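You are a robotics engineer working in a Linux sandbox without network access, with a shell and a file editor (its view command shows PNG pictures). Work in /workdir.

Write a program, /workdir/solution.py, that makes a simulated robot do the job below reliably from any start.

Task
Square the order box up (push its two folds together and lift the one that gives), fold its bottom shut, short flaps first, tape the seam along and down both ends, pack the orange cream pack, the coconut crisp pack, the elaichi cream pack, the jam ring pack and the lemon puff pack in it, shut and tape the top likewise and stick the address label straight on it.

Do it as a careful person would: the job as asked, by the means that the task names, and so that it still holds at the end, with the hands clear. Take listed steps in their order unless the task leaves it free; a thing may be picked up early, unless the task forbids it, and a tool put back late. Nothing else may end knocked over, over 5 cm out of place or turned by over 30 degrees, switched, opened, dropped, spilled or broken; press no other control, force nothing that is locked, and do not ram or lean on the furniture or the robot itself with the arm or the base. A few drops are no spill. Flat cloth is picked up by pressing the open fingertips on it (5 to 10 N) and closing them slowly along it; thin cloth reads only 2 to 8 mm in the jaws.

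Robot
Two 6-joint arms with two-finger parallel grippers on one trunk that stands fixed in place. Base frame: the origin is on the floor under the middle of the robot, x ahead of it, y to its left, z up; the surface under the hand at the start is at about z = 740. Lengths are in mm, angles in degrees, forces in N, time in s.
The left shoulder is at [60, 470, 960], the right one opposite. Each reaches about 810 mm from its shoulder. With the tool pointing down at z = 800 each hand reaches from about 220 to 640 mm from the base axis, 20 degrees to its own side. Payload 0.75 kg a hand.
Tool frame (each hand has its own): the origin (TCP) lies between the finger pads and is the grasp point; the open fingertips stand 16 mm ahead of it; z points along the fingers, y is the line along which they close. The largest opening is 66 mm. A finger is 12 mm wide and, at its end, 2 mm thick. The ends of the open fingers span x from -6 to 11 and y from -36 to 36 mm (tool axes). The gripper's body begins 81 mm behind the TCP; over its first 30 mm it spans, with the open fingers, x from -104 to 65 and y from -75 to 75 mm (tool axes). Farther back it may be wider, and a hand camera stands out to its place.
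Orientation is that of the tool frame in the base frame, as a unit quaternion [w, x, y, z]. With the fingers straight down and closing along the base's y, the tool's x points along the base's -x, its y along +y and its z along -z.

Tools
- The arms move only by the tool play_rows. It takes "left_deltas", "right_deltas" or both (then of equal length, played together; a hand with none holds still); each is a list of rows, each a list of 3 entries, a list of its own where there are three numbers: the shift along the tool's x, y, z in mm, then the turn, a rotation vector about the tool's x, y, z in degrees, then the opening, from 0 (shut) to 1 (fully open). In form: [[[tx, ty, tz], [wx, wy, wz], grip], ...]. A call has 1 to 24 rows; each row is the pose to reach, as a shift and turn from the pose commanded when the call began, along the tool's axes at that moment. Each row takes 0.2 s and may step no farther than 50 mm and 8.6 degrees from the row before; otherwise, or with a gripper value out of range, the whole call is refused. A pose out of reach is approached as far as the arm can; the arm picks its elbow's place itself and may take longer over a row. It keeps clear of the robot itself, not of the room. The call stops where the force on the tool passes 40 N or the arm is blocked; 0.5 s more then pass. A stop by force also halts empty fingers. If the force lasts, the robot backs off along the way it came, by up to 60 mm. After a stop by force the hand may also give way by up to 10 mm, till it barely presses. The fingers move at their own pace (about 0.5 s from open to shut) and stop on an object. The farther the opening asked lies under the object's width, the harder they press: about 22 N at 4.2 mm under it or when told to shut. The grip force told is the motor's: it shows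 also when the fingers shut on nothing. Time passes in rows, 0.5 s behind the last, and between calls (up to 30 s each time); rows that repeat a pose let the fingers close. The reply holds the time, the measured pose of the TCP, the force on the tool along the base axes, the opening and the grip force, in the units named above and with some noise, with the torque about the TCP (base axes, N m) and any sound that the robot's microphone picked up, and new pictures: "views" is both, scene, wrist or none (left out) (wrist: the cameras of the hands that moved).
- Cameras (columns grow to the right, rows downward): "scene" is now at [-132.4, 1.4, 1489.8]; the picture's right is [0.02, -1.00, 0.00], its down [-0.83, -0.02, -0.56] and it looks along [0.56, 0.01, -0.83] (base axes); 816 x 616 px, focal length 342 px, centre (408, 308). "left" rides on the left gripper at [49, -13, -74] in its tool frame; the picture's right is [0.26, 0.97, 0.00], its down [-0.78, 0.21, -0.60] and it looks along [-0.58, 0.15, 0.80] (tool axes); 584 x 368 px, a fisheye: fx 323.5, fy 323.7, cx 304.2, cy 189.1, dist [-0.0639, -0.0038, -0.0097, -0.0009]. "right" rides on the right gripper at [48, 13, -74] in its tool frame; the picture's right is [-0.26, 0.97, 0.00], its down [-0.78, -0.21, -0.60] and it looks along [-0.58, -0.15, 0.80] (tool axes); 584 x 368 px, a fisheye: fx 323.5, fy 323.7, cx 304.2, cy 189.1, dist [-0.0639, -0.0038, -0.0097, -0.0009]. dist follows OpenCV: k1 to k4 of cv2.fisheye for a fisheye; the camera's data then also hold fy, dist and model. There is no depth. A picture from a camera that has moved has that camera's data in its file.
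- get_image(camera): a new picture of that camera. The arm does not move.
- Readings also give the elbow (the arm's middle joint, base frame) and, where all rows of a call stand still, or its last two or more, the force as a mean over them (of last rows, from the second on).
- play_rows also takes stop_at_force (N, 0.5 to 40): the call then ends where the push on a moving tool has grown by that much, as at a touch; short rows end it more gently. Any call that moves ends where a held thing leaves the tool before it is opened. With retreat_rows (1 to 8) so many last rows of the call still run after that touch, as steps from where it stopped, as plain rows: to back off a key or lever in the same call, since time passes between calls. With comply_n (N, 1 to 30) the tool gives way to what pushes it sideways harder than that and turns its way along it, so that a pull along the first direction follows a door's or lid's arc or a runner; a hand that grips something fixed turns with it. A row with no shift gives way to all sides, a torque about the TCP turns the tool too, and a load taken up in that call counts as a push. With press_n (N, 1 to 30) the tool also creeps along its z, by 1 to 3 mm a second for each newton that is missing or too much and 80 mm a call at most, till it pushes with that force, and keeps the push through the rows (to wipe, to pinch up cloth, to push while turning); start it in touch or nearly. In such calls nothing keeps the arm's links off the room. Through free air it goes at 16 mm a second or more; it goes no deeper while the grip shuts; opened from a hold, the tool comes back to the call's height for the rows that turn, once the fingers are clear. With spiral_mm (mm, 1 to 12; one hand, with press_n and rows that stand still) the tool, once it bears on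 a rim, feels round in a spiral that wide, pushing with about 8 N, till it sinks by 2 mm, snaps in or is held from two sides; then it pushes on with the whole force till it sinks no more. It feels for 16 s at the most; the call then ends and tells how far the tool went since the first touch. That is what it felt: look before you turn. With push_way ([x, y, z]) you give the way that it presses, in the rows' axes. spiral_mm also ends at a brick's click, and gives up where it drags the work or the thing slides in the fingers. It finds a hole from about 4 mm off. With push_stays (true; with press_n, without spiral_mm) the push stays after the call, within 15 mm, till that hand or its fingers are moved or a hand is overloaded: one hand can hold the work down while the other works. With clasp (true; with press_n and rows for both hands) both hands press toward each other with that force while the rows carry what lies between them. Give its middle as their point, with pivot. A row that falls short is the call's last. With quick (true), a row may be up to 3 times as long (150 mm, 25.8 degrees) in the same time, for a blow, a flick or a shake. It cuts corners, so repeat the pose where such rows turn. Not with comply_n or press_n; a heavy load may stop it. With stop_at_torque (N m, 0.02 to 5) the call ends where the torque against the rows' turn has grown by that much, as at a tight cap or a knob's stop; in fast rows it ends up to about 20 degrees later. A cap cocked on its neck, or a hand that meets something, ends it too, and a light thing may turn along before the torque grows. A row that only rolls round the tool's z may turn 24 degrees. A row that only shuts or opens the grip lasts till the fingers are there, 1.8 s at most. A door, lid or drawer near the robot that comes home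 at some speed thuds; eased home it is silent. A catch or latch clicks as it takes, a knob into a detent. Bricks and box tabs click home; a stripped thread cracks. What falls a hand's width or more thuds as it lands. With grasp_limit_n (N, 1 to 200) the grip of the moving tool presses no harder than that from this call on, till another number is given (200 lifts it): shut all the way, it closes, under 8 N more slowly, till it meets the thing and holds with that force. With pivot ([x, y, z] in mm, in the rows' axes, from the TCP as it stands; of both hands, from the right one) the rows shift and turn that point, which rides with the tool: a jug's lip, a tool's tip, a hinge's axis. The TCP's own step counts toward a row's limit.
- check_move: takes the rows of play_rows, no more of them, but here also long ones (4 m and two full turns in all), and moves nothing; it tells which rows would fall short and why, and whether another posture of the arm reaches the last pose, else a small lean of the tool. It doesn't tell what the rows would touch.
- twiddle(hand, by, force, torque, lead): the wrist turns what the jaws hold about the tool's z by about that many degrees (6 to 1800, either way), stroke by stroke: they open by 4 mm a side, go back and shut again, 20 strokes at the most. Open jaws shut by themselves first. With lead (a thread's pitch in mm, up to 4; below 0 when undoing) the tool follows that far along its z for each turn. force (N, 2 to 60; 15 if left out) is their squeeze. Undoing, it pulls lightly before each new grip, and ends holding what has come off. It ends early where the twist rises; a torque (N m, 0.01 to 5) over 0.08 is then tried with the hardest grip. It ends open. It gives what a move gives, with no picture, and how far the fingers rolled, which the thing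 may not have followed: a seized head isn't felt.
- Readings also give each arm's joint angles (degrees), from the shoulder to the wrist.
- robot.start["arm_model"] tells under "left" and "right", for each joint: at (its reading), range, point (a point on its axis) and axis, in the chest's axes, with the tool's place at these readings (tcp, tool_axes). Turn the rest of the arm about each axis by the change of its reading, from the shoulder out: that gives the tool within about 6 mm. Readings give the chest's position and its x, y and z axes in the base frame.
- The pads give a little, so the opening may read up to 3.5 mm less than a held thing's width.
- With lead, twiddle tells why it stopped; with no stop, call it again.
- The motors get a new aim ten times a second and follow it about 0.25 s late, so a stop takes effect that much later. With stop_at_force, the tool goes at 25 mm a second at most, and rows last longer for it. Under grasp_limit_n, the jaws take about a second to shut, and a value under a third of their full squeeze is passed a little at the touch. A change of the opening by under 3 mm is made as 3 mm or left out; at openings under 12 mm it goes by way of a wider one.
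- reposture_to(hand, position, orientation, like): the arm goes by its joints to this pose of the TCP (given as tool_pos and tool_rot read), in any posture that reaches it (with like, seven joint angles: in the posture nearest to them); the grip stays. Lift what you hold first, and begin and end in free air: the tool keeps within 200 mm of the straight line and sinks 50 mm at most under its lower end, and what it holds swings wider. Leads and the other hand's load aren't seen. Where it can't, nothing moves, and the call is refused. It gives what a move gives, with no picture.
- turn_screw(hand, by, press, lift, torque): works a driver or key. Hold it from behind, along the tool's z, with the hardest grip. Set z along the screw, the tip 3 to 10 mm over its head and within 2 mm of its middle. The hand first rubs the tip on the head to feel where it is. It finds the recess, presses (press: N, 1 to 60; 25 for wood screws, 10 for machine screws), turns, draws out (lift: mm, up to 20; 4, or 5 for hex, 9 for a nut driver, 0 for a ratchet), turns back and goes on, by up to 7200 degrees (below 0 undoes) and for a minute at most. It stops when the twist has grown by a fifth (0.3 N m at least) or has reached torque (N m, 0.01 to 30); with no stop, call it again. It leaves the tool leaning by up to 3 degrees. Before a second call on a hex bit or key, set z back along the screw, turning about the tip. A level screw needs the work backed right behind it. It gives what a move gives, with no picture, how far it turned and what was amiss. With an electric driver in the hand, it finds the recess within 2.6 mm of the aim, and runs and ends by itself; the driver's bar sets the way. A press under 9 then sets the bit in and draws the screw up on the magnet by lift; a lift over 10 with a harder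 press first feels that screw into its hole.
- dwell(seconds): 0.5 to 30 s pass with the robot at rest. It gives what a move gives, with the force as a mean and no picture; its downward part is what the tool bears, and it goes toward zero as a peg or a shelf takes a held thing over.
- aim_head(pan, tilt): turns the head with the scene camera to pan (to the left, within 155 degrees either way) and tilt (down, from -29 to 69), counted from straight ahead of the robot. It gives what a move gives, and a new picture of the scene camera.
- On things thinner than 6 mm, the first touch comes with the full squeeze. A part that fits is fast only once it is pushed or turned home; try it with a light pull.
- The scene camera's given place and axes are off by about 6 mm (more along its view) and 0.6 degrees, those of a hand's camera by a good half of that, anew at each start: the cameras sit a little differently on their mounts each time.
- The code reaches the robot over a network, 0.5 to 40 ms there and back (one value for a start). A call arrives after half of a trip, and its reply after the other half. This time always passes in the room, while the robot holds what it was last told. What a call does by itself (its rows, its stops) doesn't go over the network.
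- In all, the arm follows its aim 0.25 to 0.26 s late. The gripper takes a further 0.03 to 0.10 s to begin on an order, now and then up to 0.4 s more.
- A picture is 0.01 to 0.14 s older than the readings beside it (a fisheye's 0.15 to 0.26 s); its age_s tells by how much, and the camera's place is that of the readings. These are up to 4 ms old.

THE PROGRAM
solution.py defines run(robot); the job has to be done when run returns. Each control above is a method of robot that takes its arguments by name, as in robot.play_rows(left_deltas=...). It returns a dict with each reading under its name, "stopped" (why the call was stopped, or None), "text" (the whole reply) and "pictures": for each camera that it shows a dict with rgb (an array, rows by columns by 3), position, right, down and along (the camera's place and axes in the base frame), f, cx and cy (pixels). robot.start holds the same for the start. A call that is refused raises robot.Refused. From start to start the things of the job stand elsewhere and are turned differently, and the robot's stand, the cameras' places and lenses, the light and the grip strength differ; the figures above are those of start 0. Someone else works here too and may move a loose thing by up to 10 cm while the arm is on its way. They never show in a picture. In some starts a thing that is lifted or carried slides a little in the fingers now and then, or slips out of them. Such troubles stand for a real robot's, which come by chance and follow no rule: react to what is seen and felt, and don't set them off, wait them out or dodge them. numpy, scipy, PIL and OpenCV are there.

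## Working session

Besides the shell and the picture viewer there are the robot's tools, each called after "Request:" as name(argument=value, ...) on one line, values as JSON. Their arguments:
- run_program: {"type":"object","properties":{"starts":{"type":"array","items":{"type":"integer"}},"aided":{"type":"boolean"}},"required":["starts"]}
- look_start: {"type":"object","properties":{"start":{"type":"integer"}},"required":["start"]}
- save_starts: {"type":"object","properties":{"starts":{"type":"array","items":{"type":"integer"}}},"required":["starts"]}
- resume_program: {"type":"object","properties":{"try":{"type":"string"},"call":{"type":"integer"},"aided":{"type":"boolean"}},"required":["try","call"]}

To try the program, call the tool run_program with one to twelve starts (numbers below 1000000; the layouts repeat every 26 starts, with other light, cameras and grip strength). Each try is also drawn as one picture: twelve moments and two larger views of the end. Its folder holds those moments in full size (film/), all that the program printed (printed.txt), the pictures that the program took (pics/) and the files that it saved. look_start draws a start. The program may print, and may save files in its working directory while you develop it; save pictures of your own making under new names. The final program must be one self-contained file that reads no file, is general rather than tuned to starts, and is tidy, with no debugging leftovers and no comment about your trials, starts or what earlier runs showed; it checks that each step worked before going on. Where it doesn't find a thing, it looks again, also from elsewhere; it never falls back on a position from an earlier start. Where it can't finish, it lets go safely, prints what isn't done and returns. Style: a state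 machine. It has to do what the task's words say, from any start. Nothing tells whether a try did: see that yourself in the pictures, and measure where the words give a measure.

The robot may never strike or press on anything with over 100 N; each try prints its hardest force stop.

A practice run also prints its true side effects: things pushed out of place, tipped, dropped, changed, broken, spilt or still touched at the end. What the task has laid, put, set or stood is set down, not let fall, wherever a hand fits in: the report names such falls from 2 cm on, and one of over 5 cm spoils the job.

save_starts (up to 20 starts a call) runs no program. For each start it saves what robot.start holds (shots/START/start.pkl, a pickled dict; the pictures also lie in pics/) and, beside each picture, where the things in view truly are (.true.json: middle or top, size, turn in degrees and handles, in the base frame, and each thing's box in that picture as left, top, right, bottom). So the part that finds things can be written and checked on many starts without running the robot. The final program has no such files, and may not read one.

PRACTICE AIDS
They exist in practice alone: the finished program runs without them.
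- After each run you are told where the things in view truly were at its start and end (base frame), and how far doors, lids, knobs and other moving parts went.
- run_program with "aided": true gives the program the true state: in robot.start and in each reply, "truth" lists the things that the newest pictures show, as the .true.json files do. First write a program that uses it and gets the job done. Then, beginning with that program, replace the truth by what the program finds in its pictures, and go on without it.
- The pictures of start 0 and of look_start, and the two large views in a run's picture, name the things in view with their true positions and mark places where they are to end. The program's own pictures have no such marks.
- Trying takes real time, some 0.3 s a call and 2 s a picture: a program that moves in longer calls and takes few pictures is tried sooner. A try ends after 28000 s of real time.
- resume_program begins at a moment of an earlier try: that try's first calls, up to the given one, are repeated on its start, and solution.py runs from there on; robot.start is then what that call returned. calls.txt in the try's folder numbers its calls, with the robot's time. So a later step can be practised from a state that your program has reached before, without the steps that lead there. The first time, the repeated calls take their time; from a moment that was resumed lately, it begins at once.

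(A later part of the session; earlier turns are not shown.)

```bash
cd /workdir && sed -n 1,520p src/h_job.py
```

```text
# ------------------------------------------------------------------ the job

# Where the box is worked on (x, y, yaw), and where the gun waits meanwhile.
FLAT_SITE, ROLL_SITE, PACK_SITE, LABEL_SITE = (405, -45, 90), (388, -30, 90), (383, 40, 90), (400, 60, 90)
FOLD_SITE, REFOLD_SITE, TAPE_SITE = (376, -111, 136), (378, -111, 140), (382, -113, 141)
GUN_PARK, GUN_REFUGE = Place(vec(585, -470, GUN_LEVEL), 25.0), Place(vec(445, -470, GUN_LEVEL), 20.0)
# For each pack: where along the box it goes down, where it is laid, and the level that it lies on.
PACK_SLOTS = ((-50, -50, 8), (12, -48, 8), (14, 14, 4), (-49, -49, 52), (12, 12, 48))
TRIES = 8


class Job:
    """The state machine. Each state looks at how things are, does its step, checks it and names the next state."""

    def __init__(self, robot):
        self.body = Body(robot)
        self.left, self.right = self.body.arms
        self.box = Box(440, 130, 90, LYING, shear=2)
        self.edges = self.label = self.gun = self.gun_home = self.gun_seat = None
        self.packs, self.bare = {}, []
        self.gun_hangs, self.gun_misses = False, 0
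        self.tries, self.attempt = Counter(), 0
        self.to_do = ['square the box up', 'shut and tape its bottom', *(f'pack the {name}' for name in PACKS),
                      'shut and tape its top', 'stick the label on straight', 'put the tape gun back']

    def run(self, state=None):
        state = state or self.survey
        while state:
            self.attempt = self.tries[state.__name__, len(self.to_do)]
            self.tries[state.__name__, len(self.to_do)] += 1
            if self.attempt >= TRIES:
                self.give_up()
                break
            try:
                state = state()
            except Trouble as trouble:
                print(f'{state.__name__}: {trouble}')
                self.withdraw()
        print('Not done: ' + ', '.join(self.to_do) if self.to_do else 'The box is packed, taped and labelled.')

    def done(self, step):
        if step in self.to_do:
            self.to_do.remove(step)

    def withdraw(self):
        """Takes the hands up and away; one that holds the flaps down stays."""
        for arm in self.body.arms:
            if arm.holds != 'flaps':
                with suppress(Trouble):
                    if arm.holds is None:
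                        self.body.grip(arm, min(1, max(arm.grip, (arm.opening + 14) / 66)))
                    p, R = arm.goal
                    if clearance(self.body, arm, arm.goal_q) < 30:
                        self.body.lift_off(arm, Z * 10 - R[:, 2] * 15, Z * max(40, 990 - p[2]) - R[:, 2] * 25)
                if arm.holds not in ('gun', 'handle'):
                    with suppress(Trouble):
                        self.rest(arm)

    def rest(self, *arms):
        for arm in arms or self.body.arms:
            travel(self.body, arm, REST[arm.name])

    def give_up(self):
        with suppress(Trouble):
            if self.left.holds == 'flaps':
                self.left.hold(None)
            self.withdraw()
            self.put_gun_aside()
            self.rest()

    # ---- looking

    def seek(self, what, finder):
        """Finds a thing with the head's camera or, failing that, with the cameras of free hands."""
        found = finder(self.body.look())
        free = [arm for arm in self.body.arms if arm.holds is None and not arm.push.any()]
        if found is None and free:
            self.rest(*free)
            found = finder(self.body.look())
        for arm in free:
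            for q in SURVEY[arm.name][:4]:
                if found is not None:
                    break
                if clearance(self.body, arm, vec(*q)) > 30:
                    travel(self.body, arm, vec(*q))
                    found = finder(self.body.look(arm))
                    self.rest(arm)
        if found is None:
            raise Trouble(f'{what} is not to be seen')
        return found

    def expect(self, box):
        self.box, self.body.blocks['box'] = box, box.block

    def see_box(self, *others):
        """Finds the box, in the shape that it should have or in one of these others."""
        def finder(view):
            self.edges = EdgeMap(view)
            for swing in (33, 90)[:1 if self.box.roll == LYING else 2]:
                box = max((self.edges.search(box, 136, swing) for box in (self.box, *others)), key=self.edges.rate)
                if box.is_at(self.box.site, 25, 10):
                    break
            return box if self.edges.clarity(box) > (0.075 if box.is_at(self.box.site, 15, 4) else 0.115) else None

        self.expect(self.seek('the box', finder))
        return self.box

    def see_gun(self):
        self.gun = self.seek('the tape gun', find_gun)
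        self.body.blocks['gun'] = Block(self.gun.p, GUN_SIZE, self.gun.axes)

    def see_pack(self, name):
        """Finds a pack on the tray or the table or, if it has slipped out of the hand, in the box."""
        def finder(view):
            keep_off = [block for key, block in self.body.blocks.items() if key not in PACKS]
            return find_pack(view, name, (210, -300), (800, 620), PACK_LEVEL, keep_off)

        pack = finder(self.body.look())
        if pack is None and self.box.roll == UPRIGHT and self.attempt:
            view, centre = peek(self.body, self.left, self.box.centre, -Z, 330), self.box.centre
            pack = find_pack(view, name, centre - 160, centre + 160, PACK_LEVEL + 25)
            pack = pack if pack and self.box.block.distance(pack.p) < 0 else None
        self.packs[name] = pack = pack or self.seek(f'the {name}', finder)
        self.body.blocks[name] = Block(pack.p, (140, 50, 50), pack.axes)
        return pack

    def see_pack_closely(self, name, pack):
        """Finds a pack at whatever height it lies, from two pictures taken across it."""
        under = self.box.centre if self.box.block.distance(pack.p) < 0 else pack.p + 80 * unit(self.left.shoulder - pack.p)
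        way = (pack.p - under) * (1, 1, 0) - Z * 330
        views = [peek(self.body, self.left, pack.p, way + pack.axes[:, 1] * side, 330) for side in (-65, 65)]
        found = [find_pack(view, name, pack.p - 160, pack.p + 160, pack.p[2]) for view in views]
        if None in found:
            raise Trouble(f'the {name} is not to be seen from above')
        eyes = np.array([view.p for view in views])
        x, y, z = triangulate(eyes, np.array([unit(seen.p - eye) for seen, eye in zip(found, eyes)]))
        return Place(vec(x, y, PACK_LEVEL if z < PACK_LEVEL + 30 else z - 14), found[1].yaw)    # its lit top shows best

    def confirm(self, what, arm, shape, place, mm):
        """Makes sure that a thing still lies under the hand that is about to take it."""
        seen, share = fit_place(self.body.look(arm), shape, place, 0.2)
        if share < 0.15 or np.any(np.abs((seen.p - place.p) @ place.axes) > (20, mm, 1)):
            raise Trouble(f'{what} has been moved')
        return seen

    def approach(self, routes):
        """Brings hands to the starts of their routes and makes sure that the box is still where it was."""
        for arm, route in routes.items():
            if route[0][2] is not None and abs(route[0][2] - arm.grip) > 0.01:
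                self.body.grip(arm, route[0][2], wait=1)
            reach(self.body, arm, route)
        edges = EdgeMap(self.body.look())
        found = edges.search(self.box, 112, 18)
        if not found.is_at(self.box.site, 7, 3) and edges.rate(found) > edges.rate(self.box) + 25:
            self.expect(found)
            raise Trouble('the box has been moved')

    def approach_both(self, *pairs):
        self.approach(dict(zip(self.body.arms, zip(*pairs))))

    # ---- moving the box

    def place_box(self, site, mm, degrees):
        """Brings the box to a site in the way that suits its shape."""
        for _ in range(4):
            box = self.box
            if box.is_at(site, mm, degrees):
                return
            move = self.drag_box if box.roll == LYING else self.carry_box if max(box.flaps) < 45 else self.slide_box
            move(box, site)
            self.expect(box.at(site))
            self.see_shear() if box.roll == LYING else self.see_box()
        if not self.box.is_at(site, 2 * mm, 2 * degrees):
            raise Trouble('the box does not go to its site')

    def carry_box(self, box, site):
        body, there = self.body, box.at(site)
        way = [on_flap_tops(box.at(site, part), 0, 12) for part in np.linspace(0, 1, 8)]
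        self.approach_both(on_flap_tops(box, 0.6, 50), on_flap_tops(box, 0.6), *way)
        body.both(on_flap_tops(box, 0.6, 15), on_flap_tops(box, 0.6), step=15)
        body.both(on_flap_tops(box, 0), wait=4)
        if min(arm.opening for arm in body.arms) < 0.5:
            raise Trouble('a hand has missed its flap')
        packed = len(PACKS) - len(self.packs)
        self.left.hold(None, 1 + 0.5 * packed)
        self.right.hold(None, 1 + 0.7 * packed)
        try:
            body.both(*way, step=15, spin=4)
            body.both(on_flap_tops(there, 0), step=6)
        finally:
            for arm in body.arms:
                arm.hold(None)
        body.both(on_flap_tops(there, 0), wait=1)
        body.both(on_flap_tops(there, 0.6), wait=3)
        body.both(on_flap_tops(there, 0.6, 15), on_flap_tops(there, 0.6, 55))

    def drag_box(self, box, site):
        there, shears = box.at(site), np.linspace(box.shear, 2, int(box.shear / 10) + 1)
        way = [on_flat(box.at(site, part), 2, 8) for part in np.linspace(0, 1, 8)]
        down, up = [on_flat(box, shear) for shear in shears], [on_flat(there, shear) for shear in shears[::-1]]
        self.approach_both(on_flat(box, box.shear, 0, 40), *down, *way, *up)
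        self.body.both(*down, way[0], step=10, wait=1)
        drags = [3 * unit(end[0] - start[0] + 1e-3) for start, end in zip(way[0], way[-1])]
        self.body.both(*[[(p, R, grip, push + drag) for (p, R, grip, push), drag in zip(pair, drags)] for pair in way],
                       way[-1], *up, on_flat(there, box.shear, 0, 60), step=12, spin=3)

    def slide_box(self, box, site):
        there = box.at(site)
        way = [on_corners(box.at(site, part), 6) for part in np.linspace(0, 1, 8)]
        self.approach_both(on_corners(box, 0, 16, 55), on_corners(box, 0, 16), *way)
        self.body.both(on_corners(box, 0, 16), on_corners(box), way[0], step=10, wait=1)
        self.body.both(*way, step=12, spin=3)
        self.body.both(on_corners(there), on_corners(there, 0, 12), on_corners(there, 0, 12, 55), step=12)

    def roll_box(self, roll, site):
        """Clasps the box by its ends, turns it about its length and sets it down at a site."""
        body, box = self.body, self.box
        there = replace(box.at(site), roll=roll)
        start, end = (each.centre + each.axes[:, 2] * 14 * (box.bottom == SHUT) for each in (box, there))
        first = 180 if box.roll == LYING else 0
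        last, over = first + roll - box.roll, np.append((start + end)[:2] / 2, 930)
        dips = [15 * cosd(angle) ** 2 for angle in (first, last)]

        def hands(x, y, z, *more):
            return on_ends(vec(x, y, z), *more)

        keys = [(*start, box.yaw, first, dips[0], 10), (*start[:2], 925, box.yaw, first, 3, 10),
                (*over, (box.yaw + there.yaw) / 2, (first + last) / 2, 0, 10), (*end[:2], 920, there.yaw, last, 0, 10),
                (*(end + Z * 30), there.yaw, last, dips[1] * 0.7, 10), (*(end - Z * 3), there.yaw, last, dips[1] * 0.8, 10)]
        beside, after = hands(*keys[0][:6], 0, 30), hands(*keys[-1][:6], 0, 25)
        way = sweep(hands, keys, 8)
        self.approach_both([raised(pose, Z * 60) for pose in beside], beside, *way)
        body.both(beside)
        body.both(hands(*keys[0][:6], 0, 3), hands(*keys[0]), step=10, wait=2)
        body.both(*way, step=15)
        self.expect(there)
        body.both(hands(*keys[-1][:6]), after, step=10)
        body.both([raised(pose, Z * 100 - pose[1][:, 2] * 15) for pose in after])

    # ---- the gun

    def take_gun(self):
        body, arm = self.body, self.right
        self.put_gun_aside()
        for _ in range(5):
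            gun = find_gun(body.look())
            if gun and self.gun_misses < 2 and self.gun_grasp(gun) is not None:
                break
            self.fetch_gun()
        else:
            raise Trouble('the tape gun does not come to lie well')
        self.gun, body.blocks['gun'] = gun, Block(gun.p, GUN_SIZE, gun.axes)
        self.gun_misses += 1
        body.grip(arm, 0.75, wait=1)
        p, R = on_handle(gun)
        travel(body, arm, arm.solve(p + Z * 90, R, self.gun_grasp(gun)))
        body.glide(arm, arm.solve(p + Z * 48, R), 1)
        seen = self.confirm('the tape gun', arm, GUN_SHAPE, gun, 12)
        p = p + R[:, 1] * ((seen.p - gun.p) @ R[:, 1])
        for height in (24, 6, 3, 0.5, -2):              # as deep as the table and the gun's base plate allow
            body.glide(arm, arm.solve(p + Z * height, R), 1)
            if arm.force[2] > 7:
                for back in (10, 4):
                    body.glide(arm, arm.solve(p + Z * (height + back), R), 1)
                break
        body.grip(arm, 0, wait=4)
        if not 15 < arm.opening < 28:
            body.grip(arm, 0.75)
            raise Trouble('the handle of the tape gun is not in the jaws')
        del body.blocks['gun']
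        self.gun_misses = 0
        self.hold_gun(GUN_SEAT)
        body.glide(arm, arm.solve(p + Z * 60, R), 2)
        if arm.opening < 12:
            raise Trouble('the tape gun has slipped out')

    def gun_grasp(self, gun):
        """Joint angles for the working grasp of the gun, or None where the hand has no room for it."""
        arm, (p, R) = self.right, on_handle(gun)
        q = max(postures(arm.shoulder, p, R), key=joint_room, default=None)
        if q is None or joint_room(q) < 4 or abs(wrap(gun.yaw - GUN_REFUGE.yaw)) > 90 or not postures(arm.shoulder, p + Z * 90, R):
            return None
        points, radii = outline(arm, q)
        return q if min((self.body.blocks[key].distance(points) - radii).min() for key in ('box', 'feeder')) > 0 else None

    def fetch_gun(self):
        """Takes a fallen gun one step further: tips it off its edge, drags it into the open, or turns it roll up."""
        body, arm = self.body, self.right
        finder = partial(find_roll, others=(self.box.panels, body.blocks['leaflet'].corners))
        spot, first = self.seek('the tape gun', finder)
        body.blocks['gun'] = Block(spot, (300, 300, 200))
        body.grip(arm, 0.92, wait=1)
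        spot, view = finder(peek(body, arm, spot, -Z, 380)) or (spot, first)
        p, R = fit_fallen_gun([view, first], spot)
        body.blocks['gun'] = Block(p + R @ ROLL, (100, 100, 54), R)
        if not (self.topple_gun if abs(R[2, 1]) > 0.85 else self.move_gun)(p, R):
            self.pull_gun(p + R @ ROLL + Z * (27 * abs(R[2, 2]) + 55 * np.hypot(*R[2, :2])))
        body.grip(arm, 0.92)
        p, R = arm.goal
        with suppress(Trouble):
            body.glide(arm, arm.solve(p - R[:, 2] * 70, R), 3)
        self.gun_misses = 0
        self.rest(arm)

    def come_to_gun(self, p, R, spots, cost):
        """Brings the hand to the cheapest hold on one of these spots of a fallen gun; None if there is room for none."""
        body, arm, options = self.body, self.right, []
        for spot in spots:
            for side, slant, tilt in lattice((1, -1), range(-48, 49, 12), range(-45, 46, 15)):
                hold = Pinch(spot, heading(R[:, 0]), side, slant, tilt)
                options += [(cost(hold, q) + abs(tilt) + abs(slant) / 3 + abs(q[3]) / 8 + abs(q[5]) / 20 + max(0, 50 - q[2]), hold, q)
                            for q in postures(arm.shoulder, *hold.at(p + R @ spot + Z * abs(tilt) / 5)) if joint_room(q) > 8]
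        for _, hold, q in sorted(options, key=lambda option: option[0]):
            grasp, tool = chain(arm.shoulder, q)[:2]
            if clearance(body, arm, q) > 0 and postures(arm.shoulder, grasp - tool[:, 2] * 75, tool):
                body.blocks['gun'] = Block(p, GUN_SIZE, R)
                travel(body, arm, arm.solve(grasp - tool[:, 2] * 75, tool, q))
                body.glide(arm, q, 4)
                return hold
        return None

    def pull_gun(self, top):
        """Presses the fingertips on top of the roll, where nothing else of the gun is in reach, and slides it nearer."""
        body, arm, sink = self.body, self.right, -12.0
        start = top - unit((top - arm.shoulder) * (1, 1, 0)) * 20
        spots = np.linspace(start, np.append(GUN_REFUGE.p[:2], start[2]), 7)
        body.grip(arm, 0.3, wait=1)
        reach(body, arm, [on_roll(arm, spot) for spot in (start + Z * 60, *spots)])
        for spot in (*[start] * 5, *spots):
            body.go(arm, on_roll(arm, spot - Z * sink, 9), step=10, wait=1)
            sink = np.clip(sink - np.clip(arm.lag[2], -5, 5), -15, 15)
        body.lift_off(arm, Z * 30)

    def topple_gun(self, p, R):
        """Pushes a gun that stands on its edge over, away from what is near it and roll up if there is the choice."""
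        def cost(hold, q):
            landing = (p + R @ ROLL - R[:, 2] * np.sign(hold.spot[2]) * 90) * (1, 1, 0) + Z * GUN_LEVEL
            room = min(self.body.blocks[key].distance(landing) for key in ('box', 'feeder'))
            return 5 * max(0, 60 - room) - hold.spot[2] / 2 + np.linalg.norm(landing - GUN_REFUGE.p) / 2

        arm = self.right
        self.body.grip(arm, 0, wait=1)
        hold = self.come_to_gun(p, R, [ROLL + R[2] * 42 + Z * side for side in (55, -55)], cost)
        if hold:
            self.carry_pinched(hold, hold, arm.goal[0] + arm.goal[1] @ PINCH - R[:, 2] * hold.spot[2] * 1.3, 3)
        return hold

    def move_gun(self, p, R):
        """Pinches the handle and takes the gun to the refuge, through the air if it has to be turned."""
        def lifts(hold, q):
            turned = R[2, 2] < 0 or abs(wrap(hold.yaw - GUN_REFUGE.yaw)) > 90
            return turned and hold.spot[0] < -90 and abs(hold.tilt) < 20 and arm.torque(q)[1] < MOST_TORQUE - 2.3

        body, arm = self.body, self.right
        hold = self.come_to_gun(p, R, PINCH_SPOTS, lambda hold, q: hold.spot[0] / 5 - 60 * lifts(hold, q))
        if hold is None:
            return None
        lifting = lifts(hold, arm.goal_q)
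        body.grip(arm, 0, wait=4)
        if arm.opening < 12:
            body.grip(arm, 0.92)
            raise Trouble('the tape gun is not in the jaws')
        arm.hold('handle', 4.5 if lifting else 1.5, PINCH, PINCH)
        try:
            self.rehang_gun(hold, np.sign(R[2, 2])) if lifting else self.drag_gun(hold)
        finally:
            arm.hold(None)
        body.blocks['gun'] = Block(GUN_REFUGE.p, GUN_SIZE, GUN_REFUGE.axes)
        return hold

    def carry_pinched(self, start, end, point, legs):
        """Takes the hand from one hold to another along a straight line to a point."""
        arm = self.right
        origin = arm.goal[0] + arm.goal[1] @ PINCH
        for part in np.linspace(0, 1, legs + 1)[1:]:
            self.body.swing(arm, arm.solve(*start.towards(end, part).at(origin + (point - origin) * part)))

    def drag_gun(self, hold):
        """Slides the gun to the refuge, end for end if that is the shorter turn."""
        yaw = hold.yaw + wrap(GUN_REFUGE.yaw - hold.yaw, 180)
        ahead = turn(Z * yaw)[:, 0]
        end = replace(hold, yaw=yaw, slant=12 * (np.sign(ahead[0]) + hold.side), tilt=0)
        self.carry_pinched(hold, hold, self.right.goal[0] + self.right.goal[1] @ PINCH + Z * 12, 1)
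        self.carry_pinched(hold, end, GUN_REFUGE.p + ahead * hold.spot[0] + Z * 20, 8)
        self.carry_pinched(end, end, GUN_REFUGE.p + ahead * hold.spot[0] + Z * 4, 1)

    def rehang_gun(self, hold, face):
        """Lifts the gun by its handle till it hangs, swings its far end outwards and lets that trail till it lies roll up."""
        body, arm, length = self.body, self.right, 153 - hold.spot[0]
        over, upright = GUN_REFUGE.p + Z * (length + 15), replace(hold, tilt=0)
        grasp = arm.goal[0] + arm.goal[1] @ PINCH
        tops = [np.append((grasp + (over - grasp) * part)[:2], over[2]) for part in np.linspace(0, 1, 11)]
        top = next((top for top in tops if np.linalg.norm(top - (HAND + 9) * upright.at(top)[1][:, 2] - arm.shoulder) < 560), over)
        self.carry_pinched(hold, upright, top, 6)
        end = replace(upright, yaw=GUN_REFUGE.yaw, side=hold.side * face, slant=-20)
        for pose, legs in ((replace(upright, slant=0), 3), (end, 4)):
            body.glide(arm, arm.solve(*pose.at(over), vec(0, 0, 90, 0, 90, 0)), legs)
        rest = GUN_REFUGE.p + GUN_REFUGE.axes @ hold.spot
        for angle in range(15, 91, 15):
            point = (rest + GUN_REFUGE.axes[:, 0] * (length * (1 - sind(angle)) + 50 * (1 - angle / 90))
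                     + Z * (length * cosd(angle) - 26 * (1 - sind(angle)) + 25 * (angle < 30)))
            slant = np.interp(angle, (30, 75), (38, 12 + 12 * end.side))
            body.glide(arm, arm.solve(*replace(end, slant=slant).at(point)), 1 + (angle < 30))

    def hold_gun(self, seat):
        self.gun_seat, (middle, axes) = seat, gun_in_hand(*seat)
        corners = np.vstack([lattice((-153, -100, -40), (-30, -5), (-20, 20)), lattice((-20, 34, 90), (-48, 8, 62), (-29, 29)),
                             lattice((125, 153), (-62, -22), (-29, 29))])
        self.right.hold('gun', 4.5, middle + axes @ (25 * X), middle + axes @ ROLLER, middle + corners @ axes.T, -axes[:, 2])

    def gun_pose(self, seat):
        (p, R), (middle, axes) = self.right.pose, gun_in_hand(*seat)
        return p + R @ middle, R @ axes

    def gun_sag(self, view):
        """How far the roll of the gun, just lifted, has stayed behind the hand."""
        def pose(values):
            return self.gun.p + Z * (56 - values[0]), self.gun.axes

        return Silhouette(view, GUN_SHAPE, *pose([10]), 0.5).fit(pose, vec(12))[0][0]

    def see_gun_in_hand(self):
        """Measures how the gun sits in the jaws."""
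        def pose(values):
            return self.gun_pose(GUN_SEAT + (values[0], values[1], 0, values[2]))

        (slant, ahead, up), share = Silhouette(self.body.look(), HELD_GUN_SHAPE, *pose(FREE), 0.5).fit(pose, vec(4, 4, 2))
        if share < 0.1 or self.right.opening < 12 or slant > 12 or abs(up) > 16:
            raise Trouble('the tape gun has slipped')
        self.hold_gun(GUN_SEAT + (slant, ahead - np.clip(ahead, -5, 13), 0, up))

    def see_roller(self):
        """Measures the box, and how the gun has turned in the jaws, after a push."""
        view = self.body.look()
        self.expect(EdgeMap(view).settle(self.box))
        slant, _ = find_roller(view, lambda slant, aside: self.gun_pose(self.gun_seat + (slant, aside / 6, aside, 0)))
        self.hold_gun(self.gun_seat + (slant, 0, 0, 0))

    def put_gun(self, place):
        body, arm = self.body, self.right
        if self.gun_hangs:
            self.turn_gun(hanging=False)
        p, R = on_handle(place)
        q = max(postures(arm.shoulder, p + Z * 25, R), key=joint_room, default=None)
        carry(body, arm, arm.solve(p + Z * 70, R, q))
        body.glide(arm, q, 2)
        for height in (14, 8, 5, 3):
            body.glide(arm, arm.solve(p + Z * height, R), 1)
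            if arm.force[2] > 5:
                break
        arm.hold(None)
        self.gun, body.blocks['gun'] = place, Block(place.p, GUN_SIZE, place.axes)
        body.grip(arm, 0.75)
        body.glide(arm, arm.solve(p + Z * 90, R), 3)

    def put_gun_aside(self):
        if self.right.holds == 'gun':
            if self.right.opening > 12:
                self.put_gun(GUN_PARK if self.gun_hangs else self.gun)
            self.right.hold(None)
            self.gun_hangs = False
            self.rest(self.right)

    def turn_gun(self, hanging):
        """Turns the gun roller down, or back level, without its weight twisting it sideways in the jaws."""
        arm, self.gun_hangs = self.right, True
        stations = [(vec(530, -450, 925), turn(Z * yaw) @ frame(-Z, Y)) for yaw in (GUN_PARK.yaw, self.box.yaw - 270)]
        for p, R in (stations + [self.roller(-165, 50, -15)[:2]])[::1 if hanging else -1]:
            carry(self.body, arm, arm.solve(p, R, vec(0, 0, 90, 0, 90, 0)))
        self.gun_hangs = hanging

    def roller(self, spot, height, slope, wall=0.0, down=0.0):
        """The pose that puts the gun's roller over the seam, pushing on an end wall or downwards."""
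        (along, across), arm = self.box.level_axes, self.right
        point = self.box.lid + along * spot + across * 0.6 * wall + Z * (height + 2)
        for angle in slope + np.sign(20 - slope) * np.arange(0, 20, 2):
            ahead, aside = lean(along, angle), -along * cosd(angle) + Z * sind(angle)
            R = np.column_stack([ahead, aside, np.cross(ahead, aside)]) @ gun_in_hand(*self.gun_seat)[1].T
            pose = touch(point, R, arm.contact, 0, along * wall - Z * down)
            if np.linalg.norm(pose[0] - HAND * R[:, 2] - arm.shoulder) < 590:
                break
        return pose

    def roll_tape(self, *keys):
        """Rolls the gun through these roller poses, keeping up a downward push; tells whether it got to the last."""
        arm, sink = self.right, 0.0
        for key in keys:
            p, R, grip, push = self.roller(*key)
            for _ in range(4):
                self.body.go(arm, (p - Z * sink * (push[2] < 0), R, grip, push), step=8, wait=1)
                if push[2] == 0:
                    break
                if np.hypot(*arm.lag[:2]) > 14:         # the roller has left the lid or run against something
                    self.body.lift_off(arm, arm.lag, arm.lag + Z * 50)
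                    return False
                before, sink = sink, np.clip(sink - np.clip(arm.lag[2], -5, 5), -12, 15)
                if sink < before + 2:
                    break
        return True

    # ---- states

    def survey(self):
        body = self.body
        body.call('aim_head', pan=0, tilt=52)
        for arm in body.arms:
            body.swing(arm, REST[arm.name])
        views = [body.look()]
        for arm in body.arms:
            for q in SURVEY[arm.name]:
                body.swing(arm, vec(*q))
                views.append(body.look(arm))
            body.swing(arm, REST[arm.name])
        for name, arm in (('scene', None), ('left', self.left), ('right', self.right)):
            body.gains[name] = white_balance([view for view in views if view.arm is arm])
        calibrate(body, views, self.seek('the label', find_label).p)
        self.label = self.seek('the label', find_label)
        body.blocks['feeder'] = Block(self.label.p + vec(14, 0, -37), (145, 110, 76))
```

```bash
cd /workdir && sed -n 520,1000p src/h_job.py
```

```text
        body.blocks['feeder'] = Block(self.label.p + vec(14, 0, -37), (145, 110, 76))
        body.blocks['leaflet'] = Block(self.label.p + vec(160, 330, 45), (180, 480, 240))
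        self.see_box()
        self.see_gun()
        self.gun_home = self.gun
        for name in PACKS:
            self.see_pack(name)
        return self.park_gun

    def park_gun(self):
        self.take_gun()
        self.put_gun(GUN_PARK)
        self.rest(self.right)
        self.see_gun()
        if np.linalg.norm(self.gun.p - GUN_PARK.p) > 60:
            raise Trouble('the tape gun is still in the way')
        return self.square_up

    def see_shear(self):
        box = self.see_box(*(replace(self.box, shear=shear) for shear in (2, 15, 27, 39, 51, 63, 76, 90)))
        for reach_degrees in (12, 4):
            box = self.edges.settle(self.edges.fit_shear(box, np.clip(box.shear + np.linspace(-1, 1, 9) * reach_degrees, 2, 135)))
        self.expect(box)
        return box

    def open_box(self, box):
        """Pushes the folds together, lifts the right one till the walls stand upright, and lets the box sink half way back."""
        body, along = self.body, box.level_axes[0]
        force = 21 + min(2 * self.attempt, 6)
        keys = [(2, force), (5, force), (10, force), (20, 15), (30, 10), (40, 6), (55, 4), (70, 4), (85, 4), (100, 3)]
        keys = [key for key in keys if key[0] > box.shear - 12]
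        beside, touching = (on_folds(box, keys[0][0], 0, gap) for gap in (14, 0))
        self.approach_both([raised(pose, Z * 60) for pose in beside], beside, *sweep(partial(on_folds, box), keys))
        body.both([raised(pose, Z * 10) for pose in beside], step=15)
        body.both(*[(left[:3] + (-2 * Z,), right) for left, right in (beside, touching)], step=5)
        for before, (shear, force) in zip(keys[:1] + keys, keys):
            body.both(*sweep(partial(on_folds, box), [before, (shear, force)]), step=12, wait=2 * (shear < 15))
            if (self.left.lag - self.right.lag) @ along > 20 or self.right.felt @ along < force - 10:
                break
        body.call('dwell', seconds=8)
        back = sweep(partial(on_folds, box), [(shear, 0, 0), (min(shear, 35), 0, 10)], 12)
        body.both(*back, [raised(pose, Z * 90 + side * along * 20) for pose, side in zip(back[-1], (1, -1))], step=12)
        self.expect(replace(box, shear=45))
        self.rest()
        if self.see_shear().shear < 22:
            raise Trouble('the fold does not give')

    def set_creases(self, box):
        """Bends the half open box well past square, so that it springs back to square."""
        body, along = self.body, box.level_axes[0]

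        def hands(shear, force, gap=0.0):
            return on_folds(box, shear, min(force, 3), gap / 2)[0], on_ridge(box, shear, force, gap, gap / 8)

        start, beside = box.shear, hands(box.shear, 0, 32)
        raising = sweep(hands, [(start, 2), ((start + 95) / 2, 3), (95, 6)], 6)
        bending = sweep(partial(on_ridge, box), [(95, 10), (105, 7), (115, 5), (135, 4)])
        self.approach({self.left: [raised(beside[0], Z * 60), beside[0], *(pair[0] for pair in raising)],
                       self.right: [raised(beside[1], Z * 50), beside[1], *(pair[1] for pair in raising), *bending]})
        body.both(beside, step=15)
        body.both(hands(start, 0), *raising, hands(95, 10), step=10)
        body.lift_off(self.left, along * 20 + Z * 20, along * 170 + Z * 150)
        body.go(self.right, *bending, step=10)
        body.call('dwell', seconds=min(15 + 5 * self.attempt, 30))
        body.go(self.right, *sweep(partial(on_ridge, box), [(135, 4), (105, 5), (90, 5)], 8), step=10)
        body.go(self.right, on_ridge(box, 90), on_ridge(box, 90, 0, 20, 8), step=5)
        body.go(self.right, on_ridge(box, 90, 0, 30, 80))
        self.expect(replace(box, shear=90))
        self.rest()

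    def square_up(self):
        if self.see_shear().shear < 60:
            self.place_box(FLAT_SITE, 20, 4)
        if self.box.shear < 22:
            self.open_box(self.box)
        if self.box.shear < 82:
            self.set_creases(self.box)
        if self.see_shear().shear < 82:
            raise Trouble(f'the box has sprung back to {self.box.shear:.0f} degrees')
        self.done('square the box up')
        return self.stand_bottom_up

    def stand_bottom_up(self):
        if self.see_box(replace(self.box, roll=BOTTOM_UP)).roll == LYING:
            self.roll_box(BOTTOM_UP, ROLL_SITE)
            self.rest()
            if self.see_box(replace(self.box, roll=LYING)).roll == LYING:
                raise Trouble('the box has not turned')
        self.expect(replace(self.box, shear=90))
        return self.shut_flaps

    def shut_flaps(self):
        body = self.body
        self.see_box(*(self.box.ajar if self.attempt else ()))
        self.place_box(*((FOLD_SITE, 10, 3) if self.box.flaps == OPEN else (REFOLD_SITE, 16, 4)))
        if self.box.end == 'top' and max(self.box.flaps[::2]) < 35:
            self.pin_short_flaps(self.box)
        else:
            if min(self.box.flaps[1::2]) < 78:
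                self.bend_short_flaps(self.box)
            self.start_long_flaps(self.box)
        box = self.box
        body.both(*sweep(partial(on_long_flaps, box), LONG_FOLD[1:]), step=10)
        body.call('dwell', seconds=10)
        body.go(self.left, on_long_flap(box, -1, 90, 15))
        self.left.hold('flaps')
        along, across = box.level_axes
        body.lift_off(self.right, Z * 30 + (across - along) * 10, Z * 70 + (across - along) * 40)
        self.expect(replace(box, **{box.end: SHUT}))
        self.rest(self.right)
        box = self.see_box(*box.ajar)
        ajar = self.edges.fit_flaps(box, (0, 2), range(30, 96, 3))
        if box.flaps != SHUT or (self.edges.rate(ajar) > self.edges.rate(box) + 8 and min(ajar.flaps) < 82):
            self.left.hold(None)
            raise Trouble('the long flaps have not gone down')
        self.bare = [up_first_end, onto_seam, along_seam, down_last_end]
        return self.tape_seam

    def bend_short_flaps(self, box):
        """Bends both short flaps of the empty box well past shut, so that they stay."""
        def short(*values):
            return [on_short_flap(box, side, *values) for side in (1, -1)]

        way = sweep(short, [(0, 0, 90, 25), *SHORT_FOLD, *OVERBEND])
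        self.approach_both(short(0, 0, 90, 25), *way)
        self.body.both(*way, step=10)
        self.body.call('dwell', seconds=20)
        self.body.both(*[short(*key) for key in SHORT_RETURN], step=15)
        self.expect(replace(box, bottom=(0, 88, 0, 88)))
        self.rest()
        self.see_box()
        self.expect(self.edges.settle(self.edges.fit_flaps(self.box, (1, 3), range(-12, 150, 3))))
        if min(self.box.flaps[1::2]) < 78:
            raise Trouble('a short flap has sprung back')

    def start_long_flaps(self, box):
        beside, way = on_long_flaps(box, 0, 0, 17), sweep(partial(on_long_flaps, box), LONG_FOLD)
        self.approach_both([raised(pose, Z * 40) for pose in beside], beside, *way)
        self.body.both(beside)
        self.body.both(on_long_flaps(box, 0), *way[:5], step=10)

    def pin_short_flaps(self, box):
        """The packs are under the right short flap, so the right hand keeps it down till a long flap is over it."""
        body, left, right = self.body, self.left, self.right
        along = box.level_axes[0]
        folding = [(0, 0, 90, 25), *SHORT_FOLD]
        way = sweep(lambda *values: (on_short_flap(box, 1, *values), pinning_short_flap(box, *values)), folding)
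        bend = sweep(partial(on_short_flap, box, 1), [SHORT_FOLD[-1], *OVERBEND])
        self.approach({left: [on_short_flap(box, 1, *folding[0]), *(pair[0] for pair in way), *bend],
                       right: [pinning_short_flap(box, *folding[0]), *(pair[1] for pair in way)]})
        body.both(*way, step=10)
        body.go(left, *bend, step=10)
        body.go(right, pinning_short_flap(box, 90, 6, 25), pinning_short_flap(box, 94, 16, 25), step=7)
        body.call('dwell', seconds=12)
        body.go(left, *[on_short_flap(box, 1, *key) for key in SHORT_RETURN], step=15)
        self.expect(replace(box, top=(0, 88, 0, 90)))
        self.come_to_long_flap(left, -1)
        body.go(left, on_long_flap(box, -1, 15, 2.5), step=10)
        body.lift_off(right, Z * 25, Z * 110 - along * 50)
        self.expect(EdgeMap(body.look()).search(replace(box, top=(6, 88, 0, 88)), 24, 9))     # the push has shifted the box
        self.come_to_long_flap(right, 1)
        body.both(on_long_flaps(self.box, *LONG_FOLD[1]), step=7)

    def come_to_long_flap(self, arm, side):
        body, pose = self.body, partial(on_long_flap, self.box, side)
        beside = pose(0, 0, 17)
        body.grip(arm, beside[2], wait=1)
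        reach(body, arm, [raised(beside, Z * 40), beside, *sweep(pose, LONG_FOLD)])
        body.go(arm, beside)
        body.go(arm, pose(0), step=10)

    def hold_box(self):
        """Presses the left hand on the far edge of the lid, unless it is there; tape must hold the flaps down by now."""
        body, arm, box = self.body, self.left, self.box
        if arm.holds is None:
            self.approach({arm: [beside_seam(box, gap=60), beside_seam(box)]})
        elif arm.grip > 0.5:
            body.lift_off(arm, Z * 20)
        else:
            return
        body.go(arm, beside_seam(box, gap=25))
        body.go(arm, beside_seam(box), beside_seam(box, 18), step=10)
        arm.hold('flaps')

    def release_flaps(self):
        if self.left.holds == 'flaps':
            self.left.hold(None)
            self.body.lift_off(self.left, Z * 50)
        self.rest(self.left)

    def lay_tape(self, stretch, rips):
        """Lays a stretch if it is still bare, a second time if too little tape is heard to come off; tells if it caught."""
        for again in (0, 1):
            hover, *keys = stretch(8 + 2 * again)
            self.roll_tape(hover)
            if stretch is up_first_end:
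                self.see_gun_in_hand()
            elif stretch is not down_last_end:
                self.see_roller()
            if stretch not in self.bare:
                return True
            if stretch is onto_seam:                    # the push on the first end has twisted the roller back
                keys = [(spot + 11 * (up_first_end in self.bare) + 8 * again, *more) for spot, *more in keys]
            self.body.heard = ''
            if stretch is down_last_end:
                edge = self.touch_last_end((-5, 5)[(self.attempt + again) % 2], 8 + 2 * again)
                keys = [(spot, edge + height, *more) for spot, height, *more in keys]
            if self.roll_tape(*keys) and self.body.heard.count('rip') >= rips:
                return True
        return False

    def touch_last_end(self, highest, force):
        """Presses the roller on the last end's edge, lower each time that it runs onto the lid instead; gives the height."""
        for height in range(highest, highest - 37, -12):
            self.roll_tape((166, height, 66), (148, height, 68, -force))
            if self.right.felt @ self.box.level_axes[0] < -3:
                break
            self.roll_tape((148, 22, 64), (172, 22, 62))
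        return max(height, -24)

    def tape_seam(self):
        body, right = self.body, self.right
        self.put_gun_aside()
        if not self.see_box().is_at(TAPE_SITE, 50 if self.left.holds else 20, 7):
            self.release_flaps()
            if self.see_box(*self.box.ajar).flaps != SHUT:
                return self.shut_flaps
            self.place_box(TAPE_SITE, 15, 3)
        if self.left.holds is None:
            self.hold_box()
        self.take_gun()
        self.see_box()
        if self.gun_sag(self.edges.view) > 21:
            raise Trouble('the tape gun has slid down in the jaws')
        self.turn_gun(hanging=True)
        self.lay_tape(up_first_end, 1)
        if not self.lay_tape(onto_seam, 2):
            raise Trouble('the tape has not caught on the flaps')
        self.roll_tape((-50, 36, -10))
        self.hold_box()
        body.glide(right, postures(right.shoulder, *self.roller(-50, 40, 24)[:2])[1], 5)
        self.lay_tape(along_seam, 3)
        self.roll_tape((124, 36, 50))
        self.lay_tape(down_last_end, 1)
        self.roll_tape((208, 30, 48), (208, 70, 45), (100, 60, 40), (-50, 50, 24))
        body.glide(right, postures(right.shoulder, *self.roller(-50, 50, -10)[:2])[0], 5)
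        return self.check_tape

    def check_tape(self):
        self.release_flaps()
        self.put_gun_aside()
        self.rest()
        if self.see_box(*self.box.ajar).flaps != SHUT:
            print('The flaps have sprung open.')
            return self.shut_flaps
        if not self.box.is_at(TAPE_SITE, 50, 12):
            self.place_box(TAPE_SITE, 15, 3)
            self.rest()
            self.see_box()
        box, top, (along, across) = self.box, self.edges.view, self.box.level_axes
        seam = np.outer(range(-118, 120, 4), along)
        end = peek(self.body, self.right, box.lid - 134 * along - 20 * Z, along - Z * 0.9, 220)
        self.rest()
        down = np.outer(range(12, 42, 3), -Z)
        spots = {up_first_end: (end, down - 134 * along), onto_seam: (top, seam[:18]), along_seam: (top, seam[18:]),
                 down_last_end: (top, down + 134 * along)}
        self.bare = [stretch for stretch, (view, points) in spots.items()
                     if np.count_nonzero(~taped(view, box.lid + points, across)) > 1]
        if self.bare:
            print('Tape is missing:', ', '.join(stretch.__name__.replace('_', ' ') for stretch in self.bare))
            return self.tape_seam
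        self.done(f'shut and tape its {box.end}')
        return self.stand_upright if box.end == 'bottom' else self.take_label

    def stand_upright(self):
        if self.see_box(replace(self.box, roll=UPRIGHT)).roll != UPRIGHT:
            self.place_box(ROLL_SITE, 25, 6)
            self.roll_box(UPRIGHT, PACK_SITE)
            self.rest()
            if self.see_box(replace(self.box, roll=BOTTOM_UP)).roll != UPRIGHT:
                raise Trouble('the box has not turned')
        return self.pack

    def pack(self):
        body, arm = self.body, self.left
        name = next(iter(self.packs))
        down, spot, level = PACK_SLOTS[list(PACKS).index(name)]
        if arm.holds != 'pack' or arm.opening < 39:
            arm.hold(None)
            self.see_box()
            self.place_box(PACK_SITE, 25, 6)
            self.rest(self.right)
            self.take_pack(name)
        if arm.holds:
            inside, height = partial(in_box, self.see_box()), level + 33
            way = [inside(max(down, -10), 255), inside(down, height + 50), inside(down, height + 4), inside(spot, height + 4),
                   inside(spot, height)]
            self.approach({arm: way})
            body.go(arm, way[1])
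            body.go(arm, *way[2:], step=10)
            if arm.opening < 39:
                raise Trouble(f'the {name} has slipped out')
            arm.hold(None)
            body.grip(arm, 0.8)
            body.go(arm, inside(spot, height + 50), step=15)
            body.go(arm, inside(max(spot, -10), 255))
        del self.packs[name]
        self.done(f'pack the {name}')
        return self.pack if self.packs else self.shut_flaps

    def take_pack(self, name):
        body, arm = self.body, self.left
        pack = self.see_pack(name)
        in_the_box = self.box.block.distance(pack.p) < 0
        if self.attempt or in_the_box:                  # a pack that has fallen may lie on top of others
            pack = self.see_pack_closely(name, pack)
        body.grip(arm, 0.87, wait=1)
        lift = self.come_to_pack_in_box(pack) if in_the_box else self.come_to_pack(name, pack)
        del body.blocks[name]
        if lift is None:
            print(f'The {name} has fallen into the box and stays as it lies.')
            return
        body.grip(arm, 0.55)
        if not 39 < arm.opening < 54:
            body.grip(arm, 0.87)
            body.go(arm, *lift)
            raise Trouble(f'the {name} is not in the jaws')
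        level = on_pack(FREE, X)[1]
        arm.hold('pack', 1.2, PACK_GRASP, PACK_GRASP, PACK_GRASP + (PACK_SHAPE - Z * 13) @ level, -level[2])
        body.go(arm, lift[0], step=10)
        body.go(arm, *lift[1:])

    def come_to_pack(self, name, pack):
        """Puts the open left hand round a pack, leaning away from the box if need be; gives the way up from there."""
        def route(pack, way, tilt):
            grasp, high = pack.p + Z * 13, vec(min(pack.p[0], 520), pack.p[1], PACK_LEVEL + 228)
            down = [on_pack(grasp + turn(way * tilt) @ shift, way, None, tilt) for shift in (Z * 107 + way * 60, Z * 42, FREE, Z * 30)]
            return down + [on_pack(grasp + turn(way * tilt) @ Z * 70, way, None, tilt), on_pack(high, way, None, tilt / 2)]

        def room(way, tilt):
            with suppress(Trouble):
                poses = route(pack, way, tilt)
                points = outline(arm, arm.solve(*poses[2][:2], posture_for(arm, poses)))[0]
                return min(self.box.block.distance(points).min(), 8) - abs(tilt) / 4 + way @ (-0.5, 1, 0)
            return -np.inf

        body, arm = self.body, self.left
        way, tilt = max(((pack.axes[:, 0] * side, tilt) for side in (1, -1) for tilt in (0, 14, -14, 28, -28)), key=lambda v: room(*v))
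        reach(body, arm, route(pack, way, tilt))
        seen = find_pack(body.look(arm), name, pack.p - 100, pack.p + 100, pack.p[2])
        if seen is None or np.linalg.norm(seen.p - pack.p) > 25:
            raise Trouble(f'the {name} has been moved')
        way = seen.axes[:, 0] * np.sign(seen.axes[:, 0] @ way)
        _, over, grasp, *lift = route(Place(seen.p + way * ((pack.p - seen.p) @ way), seen.yaw), way, tilt)
        body.go(arm, over)
        self.confirm(f'the {name}', arm, [(PACKS[name], PACK_SHAPE)], seen, 7)
        body.go(arm, grasp, step=12)
        return lift

    def come_to_pack_in_box(self, pack):
        """The same for a pack that has fallen into the box; gives None where the hand does not fit in."""
        box, twist = self.box, wrap(pack.yaw - self.box.yaw - 90, 180)
        spot, aside = box.level_axes @ (pack.p - box.centre)
        spot += (aside + 10) * np.tan(np.radians(twist))
        if abs(spot) > 62 or abs(twist) > 30:
            return None
        height, twist = max(pack.p[2] - TABLE + 7, 39), np.clip(twist / 2, -8, 8)
        lift = [in_box(box, spot, height + 50, None, twist), in_box(box, np.clip(spot, -10, 30), 255)]
        grasp = in_box(box, spot, height, None, twist)
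        self.approach({self.left: [*lift[::-1], grasp]})
        self.body.go(self.left, lift[0])
        self.body.go(self.left, grasp, step=10)
        return lift

    def take_label(self):
        body, arm = self.body, self.right
        if arm.holds != 'label':
            self.see_box()
            self.place_box(LABEL_SITE, 25, 8)
            self.rest()
            self.label = label = self.seek('the label', lambda view: find_label(without(view, body.blocks['leaflet'].corners)))
            way = label.axes[:, 0]
            edge = label.p - way * 44 + Z * (0, -4, 4)[self.attempt % 3]
            route = [on_label(edge + Z * up - way * back, way, 22) for back, up in ((40, 25), (25, 0), (0, 0), (50, 56), (70, 160))]
            body.grip(arm, 0.35, wait=1)
            reach(body, arm, route)
            body.go(arm, route[1], step=10)
            body.go(arm, route[2], step=6)
            body.grip(arm, 0, wait=4)
            arm.hold('label', corners=lattice((-38, 38), (0, -35), (20, 115)))
            body.go(arm, route[3], step=5)
            body.go(arm, route[4])
        if find_label(body.look(), self.label.p - 90, self.label.p + 90) is not None:
            arm.hold(None)
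            raise Trouble('the label has stayed on its feeder')
        return self.lay_label

    def lay_label(self):
        """Lets the label's far end down on the lid, pins it with the left hand, and draws the right one off it."""
        body, left, right = self.body, self.left, self.right
        if right.holds == 'label':
            box = self.see_box()
            edge, finger = partial(on_label_over, box), partial(on_stuck_label, box)
            arc = [edge(57 - np.sqrt(102 ** 2 - height ** 2), height) for height in (65, 55, 45, 30, 15, 6)]
            self.approach({right: [edge(-28, 110), *arc, edge(-85, 60)], left: [finger(60, 0, gap=110), finger(35, 0), finger(-52, 0)]})
            body.go(right, edge(-28, 80), step=10)
            body.go(right, *arc, step=5, wait=1)
            body.go(left, finger(45, 0, gap=20))
            body.go(left, finger(45, 0), finger(45, 0, 6), finger(0, 0, 6), step=8)
            right.hold(None)
            body.go(right, edge(-45, 8, 0.2), wait=3)
            body.go(right, edge(-75, 8), step=4)
            body.go(right, edge(-100, 60))
            body.go(left, finger(-52, 0, 6), finger(-52, 0), finger(-52, 0, gap=30), step=10)
        return self.rub_label

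    def rub_label(self):
        self.rest()
        box = self.see_box()
        label = find_label(self.edges.view, box.lid - 150, box.lid + 150, box.lid[2], box.yaw)
        if label is None:
            print('The label is not on the box.')
            return self.take_label
        spot, aside = box.level_axes @ (label.p - box.lid) - (0, LABEL_OFF_SEAM)

        def finger(along, across, *more):
            return on_stuck_label(box, spot + along, np.clip(aside + across, -36, 120), *more)

        self.approach({self.left: [finger(0, 0, 0, 60), finger(-52, 22), finger(52, -22)]})
        for across in (0, 24, -24):
            self.body.go(self.left, finger(0, across, 0, 8), finger(0, across), *[finger(along, across, 6) for along in (0, -52, 52)],
                         finger(52, across), finger(52, across, 0, 8), step=10)
        self.body.lift_off(self.left, Z * 60)
        self.rest()
        if abs(label.yaw - box.yaw) < 10:
            self.done('stick the label on straight')
        return self.return_gun

    def return_gun(self):
        self.take_gun()
        self.put_gun(self.gun_home)
        self.rest()
        self.see_gun()
        if np.linalg.norm(self.gun.p - self.gun_home.p) > 25 or abs(wrap(self.gun.yaw - self.gun_home.yaw)) > 12:
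            raise Trouble('the tape gun is not back in its place')
        self.done('put the tape gun back')
        return None


# Angle, force, and distance from the crease and from the flap, along the way of a folding hand.
SHORT_FOLD = [(0, 0, 66, 15), (0, 0, 66, 0), (45, 3.5, 62, 0), (90, 4, 58, 0)]
OVERBEND = [(115, 4.5, 58, 0), (145, 5, 58, 0)]
SHORT_RETURN = [(115, 2), (90, 0), (70, 0), (45, 0, 80), (15, 0, 115)]
LONG_FOLD = [(0, 0), (20, 4.5), (48, 5.5), (70, 6), (85, 7), (90, 7)]


# The stretches of the tape. A key is where the roller is along and over the lid, the gun's slope, and its pushes.
def up_first_end(force):
    pressing = [(-124, height, -15, force) for height in (-33, -14, 10)]
    return [(-172, 34, -15), (-172, 30, -15), (-172, -33, -15), (-146, -33, -15, 3), *pressing, (-152, 10, -15), (-152, 34, -10)]


def onto_seam(force):
    pressing = [(spot, 12, -10, 0, force) for spot in (-116, -88, -60)]
    return [(-116, 34, -10), (-116, 30, -10), (-116, 16, -10), *pressing, (-60, 12, -10), (-60, 36, -10)]


def along_seam(force):
    pressing = [(spot, 12, slope, 0, force) for spot, slope in ((-62, 24), (-10, 25), (35, 27), (90, 38), (137, 48))]
    return [(-55, 34, 24), (-62, 30, 24), (-62, 16, 24), *pressing, (130, 16, 50), (126, 36, 50)]


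def down_last_end(force):
    """Heights after the first count from the edge. The roller leaves the edge, where it can hang, and starts lower down."""
    return [(172, 28, 60), (166, 0, 66), (166, -19, 66), (148, -19, 68, -force), (148, -36, 68, -force), (176, -36, 60), (180, 10, 58)]


def run(robot):
    Job(robot).run()
```

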